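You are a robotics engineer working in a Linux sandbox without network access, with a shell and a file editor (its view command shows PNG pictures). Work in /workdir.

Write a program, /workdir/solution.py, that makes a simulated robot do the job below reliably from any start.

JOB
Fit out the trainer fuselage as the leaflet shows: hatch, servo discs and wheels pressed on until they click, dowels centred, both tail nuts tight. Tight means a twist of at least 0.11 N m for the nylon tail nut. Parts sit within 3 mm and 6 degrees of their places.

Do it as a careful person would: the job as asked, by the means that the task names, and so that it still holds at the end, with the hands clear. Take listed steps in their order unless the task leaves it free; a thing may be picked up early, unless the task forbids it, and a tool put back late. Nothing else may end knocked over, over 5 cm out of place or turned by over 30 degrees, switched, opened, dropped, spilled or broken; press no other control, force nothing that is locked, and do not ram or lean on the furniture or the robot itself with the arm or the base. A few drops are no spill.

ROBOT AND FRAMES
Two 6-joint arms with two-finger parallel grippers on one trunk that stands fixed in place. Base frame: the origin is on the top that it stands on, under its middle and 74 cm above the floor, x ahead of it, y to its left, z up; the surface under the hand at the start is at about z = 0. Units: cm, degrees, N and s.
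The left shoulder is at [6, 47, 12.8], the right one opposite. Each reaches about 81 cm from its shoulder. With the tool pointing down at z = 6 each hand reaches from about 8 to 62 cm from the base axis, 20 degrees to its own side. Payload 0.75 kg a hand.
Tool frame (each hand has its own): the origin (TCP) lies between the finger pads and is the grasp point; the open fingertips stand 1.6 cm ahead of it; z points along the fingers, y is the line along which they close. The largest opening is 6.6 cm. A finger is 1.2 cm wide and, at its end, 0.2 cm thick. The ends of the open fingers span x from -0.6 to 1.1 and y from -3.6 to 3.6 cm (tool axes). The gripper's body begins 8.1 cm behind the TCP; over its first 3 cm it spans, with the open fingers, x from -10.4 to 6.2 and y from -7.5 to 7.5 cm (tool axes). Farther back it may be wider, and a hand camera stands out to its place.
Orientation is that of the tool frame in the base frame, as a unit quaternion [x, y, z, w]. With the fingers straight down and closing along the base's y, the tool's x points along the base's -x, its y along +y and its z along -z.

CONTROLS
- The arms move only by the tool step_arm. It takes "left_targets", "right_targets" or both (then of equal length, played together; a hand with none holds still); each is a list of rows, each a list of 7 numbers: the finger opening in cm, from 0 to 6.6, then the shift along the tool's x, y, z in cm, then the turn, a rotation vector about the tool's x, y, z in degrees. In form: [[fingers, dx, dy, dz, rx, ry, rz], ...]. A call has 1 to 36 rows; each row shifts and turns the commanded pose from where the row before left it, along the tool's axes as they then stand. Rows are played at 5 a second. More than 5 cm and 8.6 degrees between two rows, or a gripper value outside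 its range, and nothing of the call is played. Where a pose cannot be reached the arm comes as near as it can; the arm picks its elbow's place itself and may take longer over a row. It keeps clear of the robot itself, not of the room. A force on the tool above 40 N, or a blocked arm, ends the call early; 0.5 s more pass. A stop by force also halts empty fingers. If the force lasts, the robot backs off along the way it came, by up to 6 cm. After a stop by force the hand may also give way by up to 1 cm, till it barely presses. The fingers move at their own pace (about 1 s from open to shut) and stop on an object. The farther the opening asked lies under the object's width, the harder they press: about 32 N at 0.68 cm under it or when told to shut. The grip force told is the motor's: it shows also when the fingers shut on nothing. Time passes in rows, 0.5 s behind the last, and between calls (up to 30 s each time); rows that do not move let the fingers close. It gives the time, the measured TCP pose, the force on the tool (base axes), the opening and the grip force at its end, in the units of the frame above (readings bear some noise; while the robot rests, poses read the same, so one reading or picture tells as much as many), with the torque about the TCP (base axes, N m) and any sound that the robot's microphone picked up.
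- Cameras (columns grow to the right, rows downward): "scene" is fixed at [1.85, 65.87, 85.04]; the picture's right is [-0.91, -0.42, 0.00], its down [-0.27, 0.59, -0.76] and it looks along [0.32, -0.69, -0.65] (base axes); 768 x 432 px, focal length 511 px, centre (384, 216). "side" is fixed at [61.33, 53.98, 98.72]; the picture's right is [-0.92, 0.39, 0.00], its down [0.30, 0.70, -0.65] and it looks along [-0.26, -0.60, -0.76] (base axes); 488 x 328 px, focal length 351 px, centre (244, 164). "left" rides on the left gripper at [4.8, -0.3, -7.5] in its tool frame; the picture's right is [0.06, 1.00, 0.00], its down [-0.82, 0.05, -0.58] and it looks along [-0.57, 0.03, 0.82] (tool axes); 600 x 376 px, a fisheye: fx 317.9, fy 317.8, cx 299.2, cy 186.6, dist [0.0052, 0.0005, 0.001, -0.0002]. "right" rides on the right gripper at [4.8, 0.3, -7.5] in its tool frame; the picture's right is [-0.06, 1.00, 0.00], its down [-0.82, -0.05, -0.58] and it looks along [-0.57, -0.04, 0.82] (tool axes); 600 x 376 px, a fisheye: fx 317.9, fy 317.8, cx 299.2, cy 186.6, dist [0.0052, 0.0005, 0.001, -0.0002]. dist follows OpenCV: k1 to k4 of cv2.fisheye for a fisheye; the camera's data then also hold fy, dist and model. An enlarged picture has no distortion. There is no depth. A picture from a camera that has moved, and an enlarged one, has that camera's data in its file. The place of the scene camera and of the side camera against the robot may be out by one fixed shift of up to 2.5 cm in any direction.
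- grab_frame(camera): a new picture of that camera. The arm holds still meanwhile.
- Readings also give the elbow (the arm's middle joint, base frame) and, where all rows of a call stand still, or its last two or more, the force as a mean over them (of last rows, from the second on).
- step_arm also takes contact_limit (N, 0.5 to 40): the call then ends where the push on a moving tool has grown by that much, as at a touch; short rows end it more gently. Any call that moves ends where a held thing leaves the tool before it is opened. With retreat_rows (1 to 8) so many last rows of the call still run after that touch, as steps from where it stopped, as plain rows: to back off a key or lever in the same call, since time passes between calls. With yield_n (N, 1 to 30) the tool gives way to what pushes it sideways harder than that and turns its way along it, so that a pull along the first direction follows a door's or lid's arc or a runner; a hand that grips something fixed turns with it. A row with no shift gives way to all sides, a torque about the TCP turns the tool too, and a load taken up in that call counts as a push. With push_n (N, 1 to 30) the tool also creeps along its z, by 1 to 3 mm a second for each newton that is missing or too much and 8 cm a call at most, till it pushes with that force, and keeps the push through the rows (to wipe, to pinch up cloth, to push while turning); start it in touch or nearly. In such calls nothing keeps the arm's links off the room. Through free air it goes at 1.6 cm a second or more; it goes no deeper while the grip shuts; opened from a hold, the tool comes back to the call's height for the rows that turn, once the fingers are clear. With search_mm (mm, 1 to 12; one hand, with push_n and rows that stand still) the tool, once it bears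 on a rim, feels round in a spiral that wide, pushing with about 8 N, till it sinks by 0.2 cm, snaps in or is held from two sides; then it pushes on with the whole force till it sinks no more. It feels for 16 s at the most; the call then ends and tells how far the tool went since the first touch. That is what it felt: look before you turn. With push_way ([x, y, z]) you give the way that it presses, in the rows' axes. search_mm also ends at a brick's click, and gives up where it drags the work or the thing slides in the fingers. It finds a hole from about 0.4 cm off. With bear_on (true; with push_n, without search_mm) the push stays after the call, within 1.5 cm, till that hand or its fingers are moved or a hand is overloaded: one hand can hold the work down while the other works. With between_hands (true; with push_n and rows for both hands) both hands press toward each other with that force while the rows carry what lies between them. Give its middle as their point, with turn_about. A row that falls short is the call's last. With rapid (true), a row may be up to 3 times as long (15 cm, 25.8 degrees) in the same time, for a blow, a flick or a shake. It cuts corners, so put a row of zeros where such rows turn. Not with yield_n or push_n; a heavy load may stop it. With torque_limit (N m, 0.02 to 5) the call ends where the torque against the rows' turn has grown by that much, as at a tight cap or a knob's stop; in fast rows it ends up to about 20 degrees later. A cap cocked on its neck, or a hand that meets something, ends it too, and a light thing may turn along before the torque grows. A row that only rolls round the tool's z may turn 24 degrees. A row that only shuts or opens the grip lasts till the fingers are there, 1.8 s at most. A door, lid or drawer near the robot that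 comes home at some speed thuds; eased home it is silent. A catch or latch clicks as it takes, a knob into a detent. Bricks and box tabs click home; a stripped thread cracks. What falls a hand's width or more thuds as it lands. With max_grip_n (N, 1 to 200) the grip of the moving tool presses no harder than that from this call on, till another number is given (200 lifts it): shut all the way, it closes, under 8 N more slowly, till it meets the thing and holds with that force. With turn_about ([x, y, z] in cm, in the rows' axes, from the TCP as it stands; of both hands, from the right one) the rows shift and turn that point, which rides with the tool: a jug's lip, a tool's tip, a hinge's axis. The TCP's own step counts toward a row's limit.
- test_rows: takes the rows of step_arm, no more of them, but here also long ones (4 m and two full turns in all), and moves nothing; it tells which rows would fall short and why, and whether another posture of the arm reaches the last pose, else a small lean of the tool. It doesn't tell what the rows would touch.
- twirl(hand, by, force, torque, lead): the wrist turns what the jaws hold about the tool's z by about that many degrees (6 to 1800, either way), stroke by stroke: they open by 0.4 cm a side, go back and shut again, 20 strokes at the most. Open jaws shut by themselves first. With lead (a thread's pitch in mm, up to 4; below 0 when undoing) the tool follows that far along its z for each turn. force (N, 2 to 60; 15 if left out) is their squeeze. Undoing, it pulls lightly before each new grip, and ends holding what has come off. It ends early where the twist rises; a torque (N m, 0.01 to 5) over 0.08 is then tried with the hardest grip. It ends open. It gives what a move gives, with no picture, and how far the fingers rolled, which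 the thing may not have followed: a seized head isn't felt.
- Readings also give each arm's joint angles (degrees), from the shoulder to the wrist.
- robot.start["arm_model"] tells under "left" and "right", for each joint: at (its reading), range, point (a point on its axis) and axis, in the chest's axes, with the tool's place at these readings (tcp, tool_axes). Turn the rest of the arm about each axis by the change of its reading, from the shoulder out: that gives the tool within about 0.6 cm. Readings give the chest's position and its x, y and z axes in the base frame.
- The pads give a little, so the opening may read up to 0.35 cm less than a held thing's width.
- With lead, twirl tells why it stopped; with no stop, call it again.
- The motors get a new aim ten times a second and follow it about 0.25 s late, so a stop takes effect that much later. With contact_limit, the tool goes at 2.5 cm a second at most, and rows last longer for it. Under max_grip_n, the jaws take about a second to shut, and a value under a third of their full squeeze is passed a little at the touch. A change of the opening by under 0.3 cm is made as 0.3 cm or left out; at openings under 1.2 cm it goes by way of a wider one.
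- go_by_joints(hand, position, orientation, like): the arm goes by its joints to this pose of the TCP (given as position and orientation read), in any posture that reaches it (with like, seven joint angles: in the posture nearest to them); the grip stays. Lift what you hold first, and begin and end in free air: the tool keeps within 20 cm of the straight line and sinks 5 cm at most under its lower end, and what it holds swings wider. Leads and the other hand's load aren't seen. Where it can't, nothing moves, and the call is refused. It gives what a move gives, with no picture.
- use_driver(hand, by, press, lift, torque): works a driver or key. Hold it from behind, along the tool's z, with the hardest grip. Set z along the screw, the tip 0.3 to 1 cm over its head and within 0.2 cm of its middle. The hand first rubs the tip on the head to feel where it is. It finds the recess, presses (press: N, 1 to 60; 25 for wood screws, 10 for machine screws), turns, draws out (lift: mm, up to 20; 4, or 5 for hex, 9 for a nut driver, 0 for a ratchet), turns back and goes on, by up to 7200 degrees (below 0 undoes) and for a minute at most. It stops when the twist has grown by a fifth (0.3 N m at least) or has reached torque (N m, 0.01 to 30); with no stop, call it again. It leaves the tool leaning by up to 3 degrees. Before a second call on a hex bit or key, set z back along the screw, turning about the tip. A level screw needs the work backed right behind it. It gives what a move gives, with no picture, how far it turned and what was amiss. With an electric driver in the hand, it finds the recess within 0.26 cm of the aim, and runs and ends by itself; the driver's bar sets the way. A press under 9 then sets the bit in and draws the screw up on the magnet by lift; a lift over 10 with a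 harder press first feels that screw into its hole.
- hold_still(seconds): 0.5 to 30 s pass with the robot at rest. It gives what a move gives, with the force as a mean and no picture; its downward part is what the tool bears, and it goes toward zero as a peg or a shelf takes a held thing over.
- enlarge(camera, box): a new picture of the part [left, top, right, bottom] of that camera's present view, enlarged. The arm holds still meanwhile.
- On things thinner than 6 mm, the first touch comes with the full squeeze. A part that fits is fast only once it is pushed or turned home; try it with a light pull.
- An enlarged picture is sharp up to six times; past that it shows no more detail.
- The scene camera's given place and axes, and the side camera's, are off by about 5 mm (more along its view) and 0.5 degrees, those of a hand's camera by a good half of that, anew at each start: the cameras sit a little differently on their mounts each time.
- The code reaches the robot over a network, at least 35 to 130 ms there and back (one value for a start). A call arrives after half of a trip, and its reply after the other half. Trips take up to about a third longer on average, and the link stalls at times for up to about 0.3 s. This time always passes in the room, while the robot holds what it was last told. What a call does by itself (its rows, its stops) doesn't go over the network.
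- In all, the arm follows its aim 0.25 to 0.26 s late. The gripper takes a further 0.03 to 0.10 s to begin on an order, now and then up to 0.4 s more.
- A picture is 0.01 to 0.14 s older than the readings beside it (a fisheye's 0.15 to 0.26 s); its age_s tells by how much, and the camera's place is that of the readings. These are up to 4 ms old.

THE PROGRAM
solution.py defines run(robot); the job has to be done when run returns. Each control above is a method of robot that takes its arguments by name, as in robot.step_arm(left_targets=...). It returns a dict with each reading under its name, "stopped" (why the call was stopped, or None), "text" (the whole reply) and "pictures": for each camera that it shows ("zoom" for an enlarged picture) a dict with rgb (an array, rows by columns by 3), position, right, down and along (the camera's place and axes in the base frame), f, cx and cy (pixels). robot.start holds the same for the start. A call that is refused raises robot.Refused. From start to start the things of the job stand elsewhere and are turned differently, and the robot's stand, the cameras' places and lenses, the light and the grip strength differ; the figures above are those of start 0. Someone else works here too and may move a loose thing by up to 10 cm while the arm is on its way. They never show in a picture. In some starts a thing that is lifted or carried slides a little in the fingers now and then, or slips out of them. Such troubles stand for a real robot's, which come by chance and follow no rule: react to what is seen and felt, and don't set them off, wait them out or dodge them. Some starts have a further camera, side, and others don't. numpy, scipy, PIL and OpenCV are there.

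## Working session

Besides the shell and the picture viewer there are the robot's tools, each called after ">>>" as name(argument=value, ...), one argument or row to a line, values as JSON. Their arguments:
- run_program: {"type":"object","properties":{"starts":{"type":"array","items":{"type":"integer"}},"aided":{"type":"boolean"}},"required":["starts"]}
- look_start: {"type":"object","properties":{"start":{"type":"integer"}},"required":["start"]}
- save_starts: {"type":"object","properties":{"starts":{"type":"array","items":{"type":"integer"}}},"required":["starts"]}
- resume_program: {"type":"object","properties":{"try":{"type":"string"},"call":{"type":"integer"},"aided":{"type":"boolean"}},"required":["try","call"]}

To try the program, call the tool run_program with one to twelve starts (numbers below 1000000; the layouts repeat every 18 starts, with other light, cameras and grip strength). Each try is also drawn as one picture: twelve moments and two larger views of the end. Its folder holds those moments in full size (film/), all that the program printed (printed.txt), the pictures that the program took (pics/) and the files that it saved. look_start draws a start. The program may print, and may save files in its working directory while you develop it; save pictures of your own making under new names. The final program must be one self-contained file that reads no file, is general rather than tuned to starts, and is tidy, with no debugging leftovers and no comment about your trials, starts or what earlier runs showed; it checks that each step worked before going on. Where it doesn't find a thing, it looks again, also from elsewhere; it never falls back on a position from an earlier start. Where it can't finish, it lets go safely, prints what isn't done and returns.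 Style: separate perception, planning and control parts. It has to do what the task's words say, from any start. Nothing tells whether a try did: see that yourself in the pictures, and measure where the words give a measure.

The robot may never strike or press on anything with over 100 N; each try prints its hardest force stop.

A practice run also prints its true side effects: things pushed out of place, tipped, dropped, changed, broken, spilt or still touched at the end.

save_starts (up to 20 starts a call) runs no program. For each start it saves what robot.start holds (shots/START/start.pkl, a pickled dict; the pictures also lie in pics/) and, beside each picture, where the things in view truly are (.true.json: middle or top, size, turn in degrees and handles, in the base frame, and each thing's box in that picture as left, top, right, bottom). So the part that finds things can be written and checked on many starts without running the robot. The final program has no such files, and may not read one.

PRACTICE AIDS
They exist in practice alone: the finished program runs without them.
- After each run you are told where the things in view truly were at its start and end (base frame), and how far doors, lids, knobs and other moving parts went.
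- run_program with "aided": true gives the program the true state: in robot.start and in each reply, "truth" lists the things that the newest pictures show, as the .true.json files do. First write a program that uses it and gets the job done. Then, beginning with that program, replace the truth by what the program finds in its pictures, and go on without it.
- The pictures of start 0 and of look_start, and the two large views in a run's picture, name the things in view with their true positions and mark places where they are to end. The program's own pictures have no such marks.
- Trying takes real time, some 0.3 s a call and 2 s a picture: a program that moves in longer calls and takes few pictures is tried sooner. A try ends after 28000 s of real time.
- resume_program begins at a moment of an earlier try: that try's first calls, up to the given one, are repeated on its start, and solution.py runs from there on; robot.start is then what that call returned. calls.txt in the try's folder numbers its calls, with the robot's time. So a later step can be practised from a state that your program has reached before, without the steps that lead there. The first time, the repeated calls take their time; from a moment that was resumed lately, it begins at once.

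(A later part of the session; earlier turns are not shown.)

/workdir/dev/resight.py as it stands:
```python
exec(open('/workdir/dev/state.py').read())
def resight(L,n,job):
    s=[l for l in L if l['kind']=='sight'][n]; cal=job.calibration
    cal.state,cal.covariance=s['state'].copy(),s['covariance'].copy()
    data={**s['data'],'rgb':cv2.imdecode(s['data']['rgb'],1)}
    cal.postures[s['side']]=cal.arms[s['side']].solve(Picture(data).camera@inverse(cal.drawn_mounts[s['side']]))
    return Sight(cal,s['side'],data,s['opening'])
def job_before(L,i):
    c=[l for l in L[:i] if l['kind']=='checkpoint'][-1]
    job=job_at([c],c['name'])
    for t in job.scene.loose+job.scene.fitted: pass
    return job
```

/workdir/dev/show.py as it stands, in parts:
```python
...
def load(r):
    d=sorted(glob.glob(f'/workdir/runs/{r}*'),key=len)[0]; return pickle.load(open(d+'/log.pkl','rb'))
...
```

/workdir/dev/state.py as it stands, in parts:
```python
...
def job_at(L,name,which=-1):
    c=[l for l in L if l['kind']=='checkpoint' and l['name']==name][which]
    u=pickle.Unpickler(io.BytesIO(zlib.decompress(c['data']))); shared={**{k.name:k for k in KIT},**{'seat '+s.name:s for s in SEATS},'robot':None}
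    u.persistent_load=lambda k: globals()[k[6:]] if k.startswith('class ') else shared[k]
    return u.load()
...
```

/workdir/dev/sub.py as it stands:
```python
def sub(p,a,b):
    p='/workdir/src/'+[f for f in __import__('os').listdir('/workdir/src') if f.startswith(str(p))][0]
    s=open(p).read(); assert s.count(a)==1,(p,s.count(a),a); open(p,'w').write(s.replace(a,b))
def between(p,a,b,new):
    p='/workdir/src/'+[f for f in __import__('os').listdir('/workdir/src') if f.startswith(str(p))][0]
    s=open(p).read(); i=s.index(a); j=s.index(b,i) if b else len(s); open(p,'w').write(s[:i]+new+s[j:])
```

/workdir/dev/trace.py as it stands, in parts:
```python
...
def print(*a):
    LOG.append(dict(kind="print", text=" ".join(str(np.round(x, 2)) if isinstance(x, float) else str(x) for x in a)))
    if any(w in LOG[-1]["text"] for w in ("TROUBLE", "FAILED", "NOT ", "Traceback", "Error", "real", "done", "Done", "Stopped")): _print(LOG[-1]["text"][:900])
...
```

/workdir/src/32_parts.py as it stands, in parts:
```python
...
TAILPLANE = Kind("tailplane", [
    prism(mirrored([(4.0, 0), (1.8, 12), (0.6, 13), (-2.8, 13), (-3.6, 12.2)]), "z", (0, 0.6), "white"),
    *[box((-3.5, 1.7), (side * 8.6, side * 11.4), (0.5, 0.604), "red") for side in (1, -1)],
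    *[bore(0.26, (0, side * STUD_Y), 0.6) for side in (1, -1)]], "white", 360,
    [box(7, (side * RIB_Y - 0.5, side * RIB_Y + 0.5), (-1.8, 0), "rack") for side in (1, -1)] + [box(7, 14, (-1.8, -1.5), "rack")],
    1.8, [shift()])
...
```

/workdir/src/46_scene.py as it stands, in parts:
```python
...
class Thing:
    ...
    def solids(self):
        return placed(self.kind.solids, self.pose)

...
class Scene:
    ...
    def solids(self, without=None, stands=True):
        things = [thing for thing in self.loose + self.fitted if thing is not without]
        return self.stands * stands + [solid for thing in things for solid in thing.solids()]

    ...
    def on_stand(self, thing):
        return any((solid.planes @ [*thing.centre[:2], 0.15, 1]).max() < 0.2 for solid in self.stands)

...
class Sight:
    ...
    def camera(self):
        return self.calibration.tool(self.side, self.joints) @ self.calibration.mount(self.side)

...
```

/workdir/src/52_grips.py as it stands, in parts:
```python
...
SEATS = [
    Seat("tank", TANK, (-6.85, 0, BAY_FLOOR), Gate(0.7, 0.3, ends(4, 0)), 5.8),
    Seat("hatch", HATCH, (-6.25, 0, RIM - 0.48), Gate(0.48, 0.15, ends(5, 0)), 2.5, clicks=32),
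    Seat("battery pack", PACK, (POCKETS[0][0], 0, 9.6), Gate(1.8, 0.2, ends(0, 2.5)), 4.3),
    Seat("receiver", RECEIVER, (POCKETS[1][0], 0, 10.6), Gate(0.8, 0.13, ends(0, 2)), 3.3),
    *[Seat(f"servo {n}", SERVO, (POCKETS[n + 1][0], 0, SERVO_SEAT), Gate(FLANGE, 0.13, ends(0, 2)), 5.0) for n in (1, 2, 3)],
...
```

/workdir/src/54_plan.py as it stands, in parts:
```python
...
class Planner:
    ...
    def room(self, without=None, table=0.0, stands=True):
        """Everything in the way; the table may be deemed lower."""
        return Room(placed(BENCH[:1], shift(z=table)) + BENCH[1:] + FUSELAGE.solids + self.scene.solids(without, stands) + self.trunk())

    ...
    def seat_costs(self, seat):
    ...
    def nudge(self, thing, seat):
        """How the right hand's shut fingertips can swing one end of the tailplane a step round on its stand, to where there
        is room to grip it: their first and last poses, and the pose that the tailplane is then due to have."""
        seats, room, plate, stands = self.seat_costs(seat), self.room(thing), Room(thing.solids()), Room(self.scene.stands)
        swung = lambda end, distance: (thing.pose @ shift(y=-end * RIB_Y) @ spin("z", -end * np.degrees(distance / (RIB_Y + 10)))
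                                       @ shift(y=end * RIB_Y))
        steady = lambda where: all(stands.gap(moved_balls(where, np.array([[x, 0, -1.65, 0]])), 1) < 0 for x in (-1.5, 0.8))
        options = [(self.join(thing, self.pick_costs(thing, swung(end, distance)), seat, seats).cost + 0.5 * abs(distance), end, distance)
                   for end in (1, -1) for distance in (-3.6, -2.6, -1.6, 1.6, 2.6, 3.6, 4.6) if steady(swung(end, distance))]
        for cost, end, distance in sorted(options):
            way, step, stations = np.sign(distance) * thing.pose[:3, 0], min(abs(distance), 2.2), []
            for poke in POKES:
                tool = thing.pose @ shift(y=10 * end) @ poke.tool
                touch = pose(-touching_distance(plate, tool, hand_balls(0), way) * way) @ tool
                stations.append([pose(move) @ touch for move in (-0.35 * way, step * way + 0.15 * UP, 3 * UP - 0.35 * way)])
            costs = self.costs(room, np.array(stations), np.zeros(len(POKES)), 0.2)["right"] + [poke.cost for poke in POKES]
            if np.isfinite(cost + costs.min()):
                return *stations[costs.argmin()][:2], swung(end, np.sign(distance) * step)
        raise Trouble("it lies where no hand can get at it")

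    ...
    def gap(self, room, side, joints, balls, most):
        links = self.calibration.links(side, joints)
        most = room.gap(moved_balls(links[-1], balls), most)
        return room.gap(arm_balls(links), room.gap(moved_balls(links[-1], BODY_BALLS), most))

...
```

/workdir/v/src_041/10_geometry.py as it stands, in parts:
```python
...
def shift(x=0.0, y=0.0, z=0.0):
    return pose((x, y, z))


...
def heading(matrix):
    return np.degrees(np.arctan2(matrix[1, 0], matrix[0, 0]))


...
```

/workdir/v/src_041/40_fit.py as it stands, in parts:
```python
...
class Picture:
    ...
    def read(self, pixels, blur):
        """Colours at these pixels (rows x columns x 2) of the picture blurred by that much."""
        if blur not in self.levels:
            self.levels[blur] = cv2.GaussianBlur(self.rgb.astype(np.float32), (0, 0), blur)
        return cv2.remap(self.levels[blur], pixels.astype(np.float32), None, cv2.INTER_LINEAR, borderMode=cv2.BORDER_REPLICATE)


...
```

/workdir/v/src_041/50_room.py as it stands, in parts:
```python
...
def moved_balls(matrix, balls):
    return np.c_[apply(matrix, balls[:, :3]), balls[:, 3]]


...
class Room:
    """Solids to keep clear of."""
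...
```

```bash
cd /workdir && cat > /tmp/e7.py <<'EOF'
exec(open('/workdir/dev/sub.py').read())
sub(54,'''        seats, room, plate, stands = self.seat_costs(seat), self.room(thing), Room(thing.solids()), Room(self.scene.stands)''','''        seats, room, plate = self.seat_costs(seat), self.room(thing), Room(thing.solids())''')
sub(54,'''all(stands.gap(moved_balls(where, np.array([[x, 0, -1.65, 0]])), 1) < 0 for x in (-1.5, 0.8))''','''all(self.scene.on_stand(Thing(thing.kind, where @ shift(x))) for x in (-1.9, 0.8))''')
EOF
python /tmp/e7.py; cat > /tmp/t9.py <<'EOF'
exec(open('/workdir/dev/resight.py').read())
L=load('041_start55'); job=job_at(L,'tailplane'); job.scene.mistakes=[]
thing=[t for t in job.scene.loose if t.kind is TAILPLANE][0]; self=job.planner; seat=SEATS[12]
for n in (88,90,91,92,94,96):
    s=resight(L,n,job); f=[l for l in L if l['kind']=='fit' and l['sight']==n and l['name']=='tailplane'][-1]
    thing.pose=s.camera@f['pose']; a,b,d=self.nudge(thing,seat); print(n,round(heading(thing.pose),1),a[:3,3],b[:3,3],round(heading(d),1))
EOF
python /tmp/t9.py; cat src/10_geometry.py; grep -n "DBG" src/*.py | cut -c1-140 | wc -l; which pyflakes flake8 ruff pylint
```

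```text
88 5.5 [-74.23   4.85   3.19] [-71.7    5.1    3.34] 13.0
90 6.5 [-74.06   4.81   2.73] [-71.53   5.1    2.9 ] 14.0
91 18.1 [-71.31   4.62   3.04] [-69.46   5.22   3.2 ] 23.6
92 18.1 [-71.12   4.67   2.94] [-69.26   5.28   3.08] 23.6
94 18.2 [-71.11   4.72   3.01] [-69.26   5.33   3.14] 23.6
96 17.5 [-71.28   4.74   3.12] [-69.42   5.33   3.27] 22.9
import contextlib
import copy
import itertools

import cv2
import numpy as np
from scipy import ndimage
from scipy.optimize import minimize
from scipy.spatial import ConvexHull
from scipy.spatial.transform import Rotation

# ======================================================================================================
# GEOMETRY  (centimetres and degrees; a pose is a 4 x 4 matrix)
# ======================================================================================================
UP = np.array([0.0, 0.0, 1.0])
RANDOM = np.random.default_rng(1)


def pose(position=(0, 0, 0), turn=None):
    matrix = np.eye(4)
    matrix[:3, 3] = position
    if turn is not None:
        matrix[:3, :3] = turn
    return matrix


def shift(x=0.0, y=0.0, z=0.0):
    return pose((x, y, z))


def spin(axis, degrees):
    """A turn about "x", "y", "z" or a unit vector."""
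    axis = np.eye(3)["xyz".index(axis)] if isinstance(axis, str) else np.asarray(axis, float)
    return pose(turn=turn_matrix(axis * np.radians(degrees)))


def turn_matrix(vector):
    return cv2.Rodrigues(np.asarray(vector, float))[0]


def turn_vector(matrix):
    return Rotation.from_matrix(matrix[:3, :3]).as_rotvec()


def inverse(matrix):
    return pose(-matrix[:3, :3].T @ matrix[:3, 3], matrix[:3, :3].T)


def apply(matrix, points):
    return np.asarray(points, float) @ matrix[:3, :3].T + matrix[:3, 3]


def unit(vector):
    vector = np.asarray(vector, float)
    return vector / np.maximum(np.linalg.norm(vector, axis=-1, keepdims=True), 1e-12)


def circling(way, sizes, step):
    """Vectors of these sizes across a way, each turned on by `step` degrees."""
    first, turns = unit(np.cross(way, [1, 0, 0])), np.radians(step * np.arange(len(sizes)))
    return sizes[:, None] * (np.outer(np.cos(turns), first) + np.outer(np.sin(turns), np.cross(way, first)))


def swing(pivot, start, end):
    """The small turn about a pivot that brings one point into line with another."""
    return pose(pivot, turn_matrix(np.cross(unit(start - pivot), unit(end - pivot)))) @ pose(-pivot)


def angle_between(first, second):
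    return np.degrees(np.linalg.norm(turn_vector(inverse(first) @ second)))


def heading(matrix):
    return np.degrees(np.arctan2(matrix[1, 0], matrix[0, 0]))


def lean(matrix):
    return np.degrees(np.arccos(np.clip(matrix[2, 2], -1, 1)))


def wrap(degrees, period=360.0):
    return (degrees + period / 2) % period - period / 2


def blend(first, second, share):
    turn = first[:3, :3] @ turn_matrix(share * turn_vector(inverse(first) @ second))
    return pose(first[:3, 3] + share * (second[:3, 3] - first[:3, 3]), turn)


def twist_pose(twist):
    """The small motion [shift, turn in radians] as a pose."""
    return pose(twist[:3], turn_matrix(twist[3:]))


def pose_twist(matrix):
    return np.r_[matrix[:3, 3], turn_vector(matrix)]


def adjoint(matrix):
    """Carries a twist from a frame into the frame in which that one has this pose."""
    turn, (x, y, z) = matrix[:3, :3], matrix[:3, 3]
    result = np.kron(np.eye(2), turn)
    result[:3, 3:] = np.array([[0, -z, y], [z, 0, -x], [-y, x, 0]]) @ turn
    return result


def doubt(shifts, turns, frame=None):
    """Covariance of a twist with these deviations (cm, degrees) along and about the axes of a frame."""
    spread = np.r_[np.broadcast_to(shifts, 3), np.radians(np.broadcast_to(turns, 3))]
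    root = np.diag(spread) if frame is None else adjoint(frame) * spread
    return root @ root.T


def carried(covariance, frame):
    return adjoint(frame) @ covariance @ adjoint(frame).T

30which: no pyflakes in (/usr/local/sbin:/usr/local/bin:/usr/sbin:/usr/bin:/sbin:/bin)
which: no flake8 in (/usr/local/sbin:/usr/local/bin:/usr/sbin:/usr/bin:/sbin:/bin)
which: no ruff in (/usr/local/sbin:/usr/local/bin:/usr/sbin:/usr/bin:/sbin:/bin)
which: no pylint in (/usr/local/sbin:/usr/local/bin:/usr/sbin:/usr/bin:/sbin:/bin)
```

```bash
cd /workdir && cat src/20_solids.py src/30_shapes.py src/44_calibration.py src/50_room.py
```

```text
# ======================================================================================================
# SHAPES: everything is a union of convex solids
# ======================================================================================================
COLOURS = {
    "mat": (90, 108, 100), "red": (170, 48, 44), "white": (215, 217, 217), "ply": (185, 165, 126),
    "brown": (82, 58, 42), "black": (36, 37, 38), "foam": (46, 46, 54), "navy": (24, 28, 66),
    "blue": (48, 76, 146), "yellow": (200, 158, 40), "slate": (66, 71, 76), "rack": (94, 106, 122),
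    "cream": (218, 217, 202), "beech": (134, 102, 70), "brass": (140, 122, 80), "lining": (176, 174, 168),
    "steel": (150, 152, 156), "hole": (70, 70, 70),
}
COLOUR_NAMES = list(COLOURS)
LOG_COLOURS = np.log(np.array(list(COLOURS.values())) + 20.0)
CHANGEABLE = np.array([name in ("steel", "brass", "hole") for name in COLOUR_NAMES])
DULL = np.array([name in ("steel", "hole", "lining", "slate") for name in COLOUR_NAMES])


class Solid:
    """The convex hull of points. `faces` gives other colours by outward direction; a solid that is not `traced`
    hides what lies behind it but its own outline is not looked for."""

    def __init__(self, points, colour, faces=(), traced=True):
        self.points = np.asarray(points, float)
        self.colour, self.faces, self.traced = colour, faces, traced
        self.planes = None

    def prepare(self):
        if self.planes is not None:
            return self
        hull = ConvexHull(self.points)
        _, first, face = np.unique(np.round(hull.equations, 5) + 0.0, axis=0, return_index=True, return_inverse=True)
        self.planes, face = hull.equations[first], face.ravel()
        facet, corner = np.nonzero(face[:, None] < face[hull.neighbors])
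        self.ends = np.c_[hull.simplices[facet, (corner + 1) % 3], hull.simplices[facet, (corner + 2) % 3]]
        self.sides = np.c_[face[facet], face[hull.neighbors[facet, corner]]]
        normals = self.planes[:, :3]
        self.sharp = np.sum(normals[self.sides[:, 0]] * normals[self.sides[:, 1]], axis=1) < 0.6
        self.paint = np.full(len(normals), COLOUR_NAMES.index(self.colour))
        for direction, colour in self.faces:
            self.paint[normals @ direction > 0.9] = COLOUR_NAMES.index(colour)
        self.centre = (self.points.min(0) + self.points.max(0)) / 2
        self.radius = np.linalg.norm(self.points - self.centre, axis=1).max()
        return self

    def moved(self, matrix, traced=None):
        other = copy.copy(self.prepare())
        other.points, other.centre = apply(matrix, self.points), apply(matrix, self.centre)
        normals = self.planes[:, :3] @ matrix[:3, :3].T
        other.planes = np.c_[normals, self.planes[:, 3] - normals @ matrix[:3, 3]]
        other.traced = self.traced if traced is None else self.traced and traced
        return other


def placed(solids, matrix, traced=None):
    return [solid.moved(matrix, traced) for solid in solids]


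def span(size):
    return (-size / 2, size / 2) if np.isscalar(size) else size


def box(x, y, z, colour, rounding=0.0, **more):
    """Each extent is a pair of bounds, or a width about zero."""
    low, high = np.sort([span(x), span(y), span(z)], axis=1).T
    signs = np.array(list(itertools.product((-1, 1), repeat=3)))
    corners = np.where(signs < 0, low + rounding, high - rounding)
    if rounding:
        octant = unit([p for p in itertools.product(range(5), repeat=3) if sum(p) == 4])
        corners = (corners[:, None] + rounding * signs[:, None] * octant).reshape(-1, 3)
    return Solid(corners, colour, **more)


def prism(outline, axis, bounds, colour, **more):
    return Solid([np.insert(np.array(p, float), "xyz".index(axis), b) for b in span(bounds) for p in outline], colour, **more)


def turned(profile, axis, centre, colour, sides=24, **more):
    """A turned solid from (radius, place along the axis) pairs; `centre` holds the two other coordinates."""
    angles = np.arange(sides) * 2 * np.pi / sides
    ring = np.c_[np.cos(angles), np.sin(angles)]
    points = [np.insert(ring * radius + centre, "xyz".index(axis), at, axis=1) for radius, at in profile]
    return Solid(np.vstack(points), colour, **more)


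def rod(radius, axis, centre, bounds, colour, **more):
    return turned([(radius, at) for at in span(bounds)], axis, centre, colour, **more)


def cast(solids, rays):
    """Depth, colour index and normal of what rays from the origin meet first."""
    depth, paint, normal = np.full(len(rays), np.inf), np.zeros(len(rays), int), np.zeros((len(rays), 3))
    directions = unit(rays)
    for solid in solids:
        reach = solid.centre @ solid.centre - solid.radius ** 2
        near = np.nonzero(directions @ solid.centre > np.sqrt(reach))[0] if reach > 0 else np.arange(len(rays))
        if not len(near):
            continue
        slope = rays[near] @ solid.planes[:, :3].T
        slope[slope == 0] = 1e-12
        crossing = -solid.planes[:, 3] / slope
        entries = np.where(slope < 0, crossing, -np.inf)
        face = entries.argmax(1)
        entry = entries[np.arange(len(near)), face]
        hit = (entry < np.where(slope > 0, crossing, np.inf).min(1)) & (entry > 0) & (entry < depth[near])
        depth[near[hit]], paint[near[hit]] = entry[hit], solid.paint[face[hit]]
        normal[near[hit]] = solid.planes[face[hit], :3]
    return depth, paint, normal


# The fuselage's frame: origin on the table under the firewall, x towards the nose, y to the aircraft's left.
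RIM, TRAY, BAY_FLOOR, TAIL_SEAT = 13.0, 11.4, 8.2, 13.2
POCKETS = ((-16.0, 1.55, 2.65), (-21.0, 1.45, 2.3), (-25.5, 1.05, 2.05), (-29.9, 1.05, 2.05), (-34.3, 1.05, 2.05))
DOWEL_HOLES, DOWEL_HEIGHT = (-13.4, -37.6), 12.1
STUD_X, STUD_Y, STUD_TOP = -55.35, 3.3, 15.43
AXLE_X, AXLE_Z, COLLAR_Y, AXLE_END = -9.5, 4.0, 8.8, 11.0
END_WALL, BACK_WALL, TAPE_LINE = -76.5, -30.5, 26.0


def fuselage_shape():
    tray = dict(z=(TRAY - 0.5, TRAY), colour="brown", faces=[(UP, "ply")])
    solids = [box(x, 7.2, (6, RIM), "ply") for x in ((-0.5, 0), (-12.5, -12), (-39, -38.5))]
    front = -12.5
    for x, half_length, half_width in POCKETS:
        solids.append(box((x + half_length, front), 7.2, **tray))
        front = x - half_length
        solids += [box((front, x + half_length), (side * half_width, side * 3.6), **tray) for side in (1, -1)]
    solids += [
        box((-38.5, front), 7.2, **tray),
        box((-23.5, -12.5), 7.2, (6, 9.9), "foam", traced=False),
        box((-38.5, -23.5), 7.2, (6, 6.4), "foam", traced=False),
        box((-12, -0.5), 7.2, (6, BAY_FLOOR), "ply"),
        box((-2.5, -2.0), 4.3, (BAY_FLOOR, 8.9), "black"),
        box((-11.7, -11.2), 4.3, (BAY_FLOOR, 8.9), "black"),
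        Solid([(x, side * y, z) for x, y, heights in ((-39, 4, (6, RIM)), (-59.3, 0.9, (11, 12.92)))
               for side in (1, -1) for z in heights], "red"),
        box((STUD_X - 3, STUD_X + 3), 9.04, (12.92, TAIL_SEAT), "ply"),
        box((-45.5, -1.5), 10.95, (0, 0.8), "brown"),
        rod(1.4, "z", (2.2, 0), (9, 14.4), "steel", sides=12, traced=False),
        box((0, 5.7), 3.6, (8, 11), "steel", traced=False),
        turned([(1.8, 5.7), (1.7, 6.85), (1.2, 8), (0.1, 9.2)], "x", (0, 10), "red", sides=16),
        prism([(y, edge * z) for y, z in ((-10.5, 0.1), (-7, 0.9), (7, 0.9), (10.5, 0.1)) for edge in (1, -1)], "x", 0.7, "black",
              traced=False).moved(shift(6.33, 0, 10) @ spin("x", -17)),
    ]
    for x in (-4.0, -32.5):
        solids.append(box((x - 0.75, x + 0.75), 8.0, (0.8, 6), "brown"))
        solids += [box((x - 0.75, x + 0.75), (side * 4.02, side * 5.19), (0.8, 8.48), "brown") for side in (1, -1)]
    for side in (1, -1):
        outward = np.array([0, side, 0])
        leg = (AXLE_X - 1.1, AXLE_X + 1.1)
        solids += [
            box((-39, 0), (side * 3.6, side * 4.01), (6, RIM), "ply", faces=[(outward, "white"), (-outward, "lining")]),
            box((-39, 0), (side * 4.0, side * 4.015), (8.72, 10.62), "red"),
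            box((-39, 0), (side * 4.0, side * 4.015), (7.88, 8.32), "navy"),
            box((-5.23, -2.0), (side * 2.12, side * 2.63), (BAY_FLOOR, 8.9), "black"),
            box((-11.7, -8.46), (side * 2.12, side * 2.63), (BAY_FLOOR, 8.9), "black"),
            turned([(0.2, TAIL_SEAT), (0.2, STUD_TOP - 0.15), (0.11, STUD_TOP)], "z", (STUD_X, side * STUD_Y), "steel", sides=12),
            prism([(side * 3.5, 6.08), (side * 8.5, 5.11), (side * 8.5, 4.8), (side * 3.5, 5.77)], "x", leg, "steel"),
            box(leg, (side * 8.2, side * 8.5), (2.99, 5.11), "steel"),
            rod(0.47, "y", (AXLE_X, AXLE_Z), (side * 8.5, side * COLLAR_Y), "steel", sides=16),
            turned([(0.19, side * COLLAR_Y), (0.19, side * (AXLE_END - 0.15)), (0.11, side * AXLE_END)], "y", (AXLE_X, AXLE_Z),
                   "steel", sides=12),
        ]
        solids += [rod(0.35, "y", (x, DOWEL_HEIGHT), (side * 3.595, side * 4.015), "hole") for x in DOWEL_HOLES]
    return solids


def bench_shape():
    """The table, the walls, the leaflets on their shelves and the other kit beyond the tape."""
    leaflet = [(-13.75, 10.65), (-26.2, 38.3), (BACK_WALL, 38.3), (BACK_WALL, 10.65)]
    return [
        box((-90, 90), (-50, 70), (-9, 0), "mat"), box((-99, END_WALL), (-50, 90), (0, 120), "lining"),
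        box((-90, 90), (-50, BACK_WALL), (0, 120), "lining"), prism(leaflet, "x", (-58.5, -16.5), "white"),
        box((-59.1, -15.85), (BACK_WALL, -13.3), (9.3, 10.65), "ply"), prism(leaflet, "x", (35, 80), "white"),
        *[box((x - 0.6, x + 0.6), (BACK_WALL, -15.1), (0, 9.3), "ply") for x in (-57.5, -17.5)],
        box((35, 80), (BACK_WALL, -13.3), (0, 10.65), "ply"), box((TAPE_LINE + 2.5, 80), (-14, 22), (0, 4), "beech"),
        box((34, 80), (-14, 22), (0, 9), "black")]


# ======================================================================================================
# PERCEPTION: where the hands truly are. From here on, poses are in the fuselage's frame.
# ======================================================================================================
SIDES = ("left", "right")


def read_pose(readings, side):
    return pose(readings[side + "_position"], Rotation.from_quat(readings[side + "_orientation"]).as_matrix())


def twist_spread(centimetres, degrees):
    return np.r_[[centimetres] * 3, [np.radians(degrees)] * 3]


class Calibration:
    """A Kalman filter over the fuselage's x, y and heading and, for each arm, its joint offsets, its camera's mount,
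    its footing, and a remainder that holds only near the posture in which it was seen."""
    OFFSETS, MOUNT, FOOTING, REMAINDER = np.arange(24).reshape(4, 6)
    ARM_SPREAD = np.r_[0.8, 0.4, 0.4, 2.5, 2.5, 2.5, twist_spread(0.3, 0.3), twist_spread(0.1, 0.12), twist_spread(0.06, 0.13)]

    def __init__(self, start):
        self.arms = {side: Kinematics(start, side) for side in SIDES}
        self.drawn_mounts = {side: inverse(read_pose(start, side)) @ Picture(start["pictures"][side]).camera for side in SIDES}
        self.first = {"left": 3, "right": 27}
        self.postures = {side: np.zeros(6) for side in SIDES}
        self.state = np.r_[42.0, 12.0, 90.0, np.zeros(48)]
        self.loosen()

    def loosen(self):
        """Makes it as unsure as it is before the hands' cameras have seen anything."""
        self.covariance = np.diag(np.r_[1.8, 1.8, 1.5, self.ARM_SPREAD, self.ARM_SPREAD] ** 2)

    @property
    def fuselage(self):
        """Its pose in the robot's base frame."""
        return shift(*self.state[:2]) @ spin("z", self.state[2])

    def move_fuselage(self, change):
        found = self.fuselage @ change
        self.state[:3] = *found[:2, 3], heading(found)

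    def value(self, side, part):
        return self.state[self.first[side] + part]

    def mount(self, side):
        return twist_pose(self.value(side, self.MOUNT)) @ self.drawn_mounts[side]

    def base(self, side):
        shoulder = pose(self.arms[side].shoulder)
        return inverse(self.fuselage) @ shoulder @ twist_pose(self.value(side, self.FOOTING)) @ inverse(shoulder)

    def links(self, side, joints):
        """The true frames of the joints and, last, of the tool, at these joint readings."""
        frames = self.base(side) @ np.array(self.arms[side].frames(joints + self.value(side, self.OFFSETS)))
        frames[-1] = frames[-1] @ twist_pose(self.value(side, self.REMAINDER))
        return frames

    def tool(self, side, joints):
        return self.links(side, joints)[-1]

    def joints(self, side, tools):
        """The joint readings at which the tool truly has these poses."""
        bare = inverse(self.base(side)) @ tools @ inverse(twist_pose(self.value(side, self.REMAINDER)))
        return self.arms[side].solve(bare) - self.value(side, self.OFFSETS)

    def arrive(self, side, joints):
        """Lets the remainder fade with the way that the arm has gone."""
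        kept = np.exp(-np.linalg.norm(joints - self.postures[side]) / 60)
        slots, self.postures[side] = self.first[side] + self.REMAINDER, joints
        self.state[slots] *= kept
        self.covariance[slots] *= kept
        self.covariance[:, slots] *= kept
        self.covariance[slots, slots] += (1 - kept ** 2) * self.ARM_SPREAD[self.REMAINDER] ** 2

    def scene_effect(self, side, joints):
        """How a change of the state moves the fuselage and the table in the camera's frame."""
        arm, tool = self.arms[side], self.fuselage @ self.tool(side, joints)
        effect = np.zeros((6, len(self.state)))
        effect[:, :3] = adjoint(pose(self.fuselage[:3, 3]))[:, [0, 1, 5]] * [1, 1, np.radians(1)]
        effect[:, self.first[side]:][:, :24] = -np.c_[
            arm.twists(joints + self.value(side, self.OFFSETS)), adjoint(tool), adjoint(pose(arm.shoulder)), adjoint(tool)]
        return adjoint(inverse(tool @ self.mount(side))) @ effect

    def finger_effect(self, side):
        effect = np.zeros((6, len(self.state)))
        effect[:, self.first[side] + self.MOUNT] = -adjoint(inverse(self.mount(side)))
        return effect

    def spread(self, effect):
        return effect @ self.covariance @ effect.T

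    def explain(self, side, joints, seen):
        """Changes the state in the likeliest way that gives the fuselage this pose in a camera's frame."""
        for _ in range(3):
            effect = self.scene_effect(side, joints)
            surprise = pose_twist(seen @ self.tool(side, joints) @ self.mount(side))
            self.state = self.state + self.covariance @ effect.T @ np.linalg.solve(self.spread(effect), surprise)

    def learn(self, effect, guess, prior, found):
        """Takes in a fit that began from this guess and covariance."""
        gain = self.covariance @ effect.T @ np.linalg.inv(prior)
        self.state = self.state + gain @ pose_twist(found.pose @ inverse(guess))
        self.covariance = self.covariance + gain @ (found.covariance - prior) @ gain.T
        self.covariance += np.diag(np.r_[0, 0, 0, 0.01 * self.ARM_SPREAD, 0.01 * self.ARM_SPREAD] ** 2)


# ======================================================================================================
# PLANNING: room to move
# ======================================================================================================
def skin(solids, spacing, margin=0.0):
    """Balls (x, y, z, radius) spread over the surface of solids."""
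    points = []
    for solid in solids:
        for corners in solid.points[ConvexHull(solid.points).simplices]:
            n = int(1.5 * np.linalg.norm(corners - np.roll(corners, 1, 0), axis=1).max() / spacing) + 1
            points.append(np.array([(i, j, n - i - j) for i in range(n + 1) for j in range(n + 1 - i)]) @ corners / n)
    points = np.vstack(points)
    points = points[np.argsort(-np.linalg.norm(points - points.mean(0), axis=1))]
    points = points[np.unique(np.floor(points / spacing), axis=0, return_index=True)[1]]
    return np.c_[points, np.full(len(points), margin)]


def moved_balls(matrix, balls):
    return np.c_[apply(matrix, balls[:, :3]), balls[:, 3]]


FINGER_BALLS = np.vstack([skin(finger_shape(0)[:1], 0.55), skin(finger_shape(0)[1:2], 1.2)])
FINGER_BALLS[:, 3] = 0.03 * (1.6 - FINGER_BALLS[:, 2])
BODY_BALLS = skin(gripper_shape(), 1.5, 0.4)
FINE_FINGER_BALLS, FINE_BODY_BALLS = skin(finger_shape(0)[:2], 0.3, 0.06), skin(gripper_shape(), 0.45)


def hand_balls(opening, finger=FINGER_BALLS):
    finger = finger + [0, opening / 2, 0, 0]
    return np.vstack([finger, finger * [1, -1, 1, 1]])


def arm_balls(links):
    """The upper arm and the forearm, from the frames of the joints."""
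    shoulder, elbow, wrist = links[[1, 2, 4], :3, 3]
    knuckle = shoulder + links[1, :3, 2] * (links[1, :3, 2] @ (elbow - shoulder))
    housing = [point + side * links[1, :3, 1] for point in (knuckle, elbow) for side in (2, -2)]
    return np.c_[np.vstack([np.linspace(shoulder, knuckle, 7)[3:], housing, np.linspace(elbow, wrist, 8)]), np.full(16, 4.2)]


class Room:
    """Solids to keep clear of."""

    def __init__(self, solids):
        self.solids = [solid.prepare() for solid in solids]
        self.low = np.array([solid.points.min(0) for solid in self.solids])
        self.high = np.array([solid.points.max(0) for solid in self.solids])

    def gap(self, balls, most):
        """The least distance between balls and solids, as far as it is less than `most`."""
        points, radii = balls[:, :3], balls[:, 3]
        low, high = (points - radii[:, None]).min(0), (points + radii[:, None]).max(0)
        apart = np.linalg.norm(np.maximum(np.maximum(self.low - high, low - self.high), 0), axis=1)
        for index in np.argsort(apart):
            if apart[index] >= max(most, 1e-6):
                break
            beyond = np.maximum(self.low[index] - points, points - self.high[index])
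            boxed = np.maximum(beyond, 0)
            boxed = np.sqrt(np.einsum("ij,ij->i", boxed, boxed))
            near = np.nonzero(boxed - radii < max(most, 1e-6))[0]
            if len(near):
                planes = self.solids[index].planes
                distance = (points[near] @ planes[:, :3].T + planes[:, 3]).max(1)
                most = min(most, (np.where(boxed[near] > 0, np.maximum(distance, boxed[near]), distance) - radii[near]).min())
        return most

    def hand_gap(self, tool, opening, most):
        return self.gap(moved_balls(tool, BODY_BALLS), self.gap(moved_balls(tool, hand_balls(opening)), most))
```

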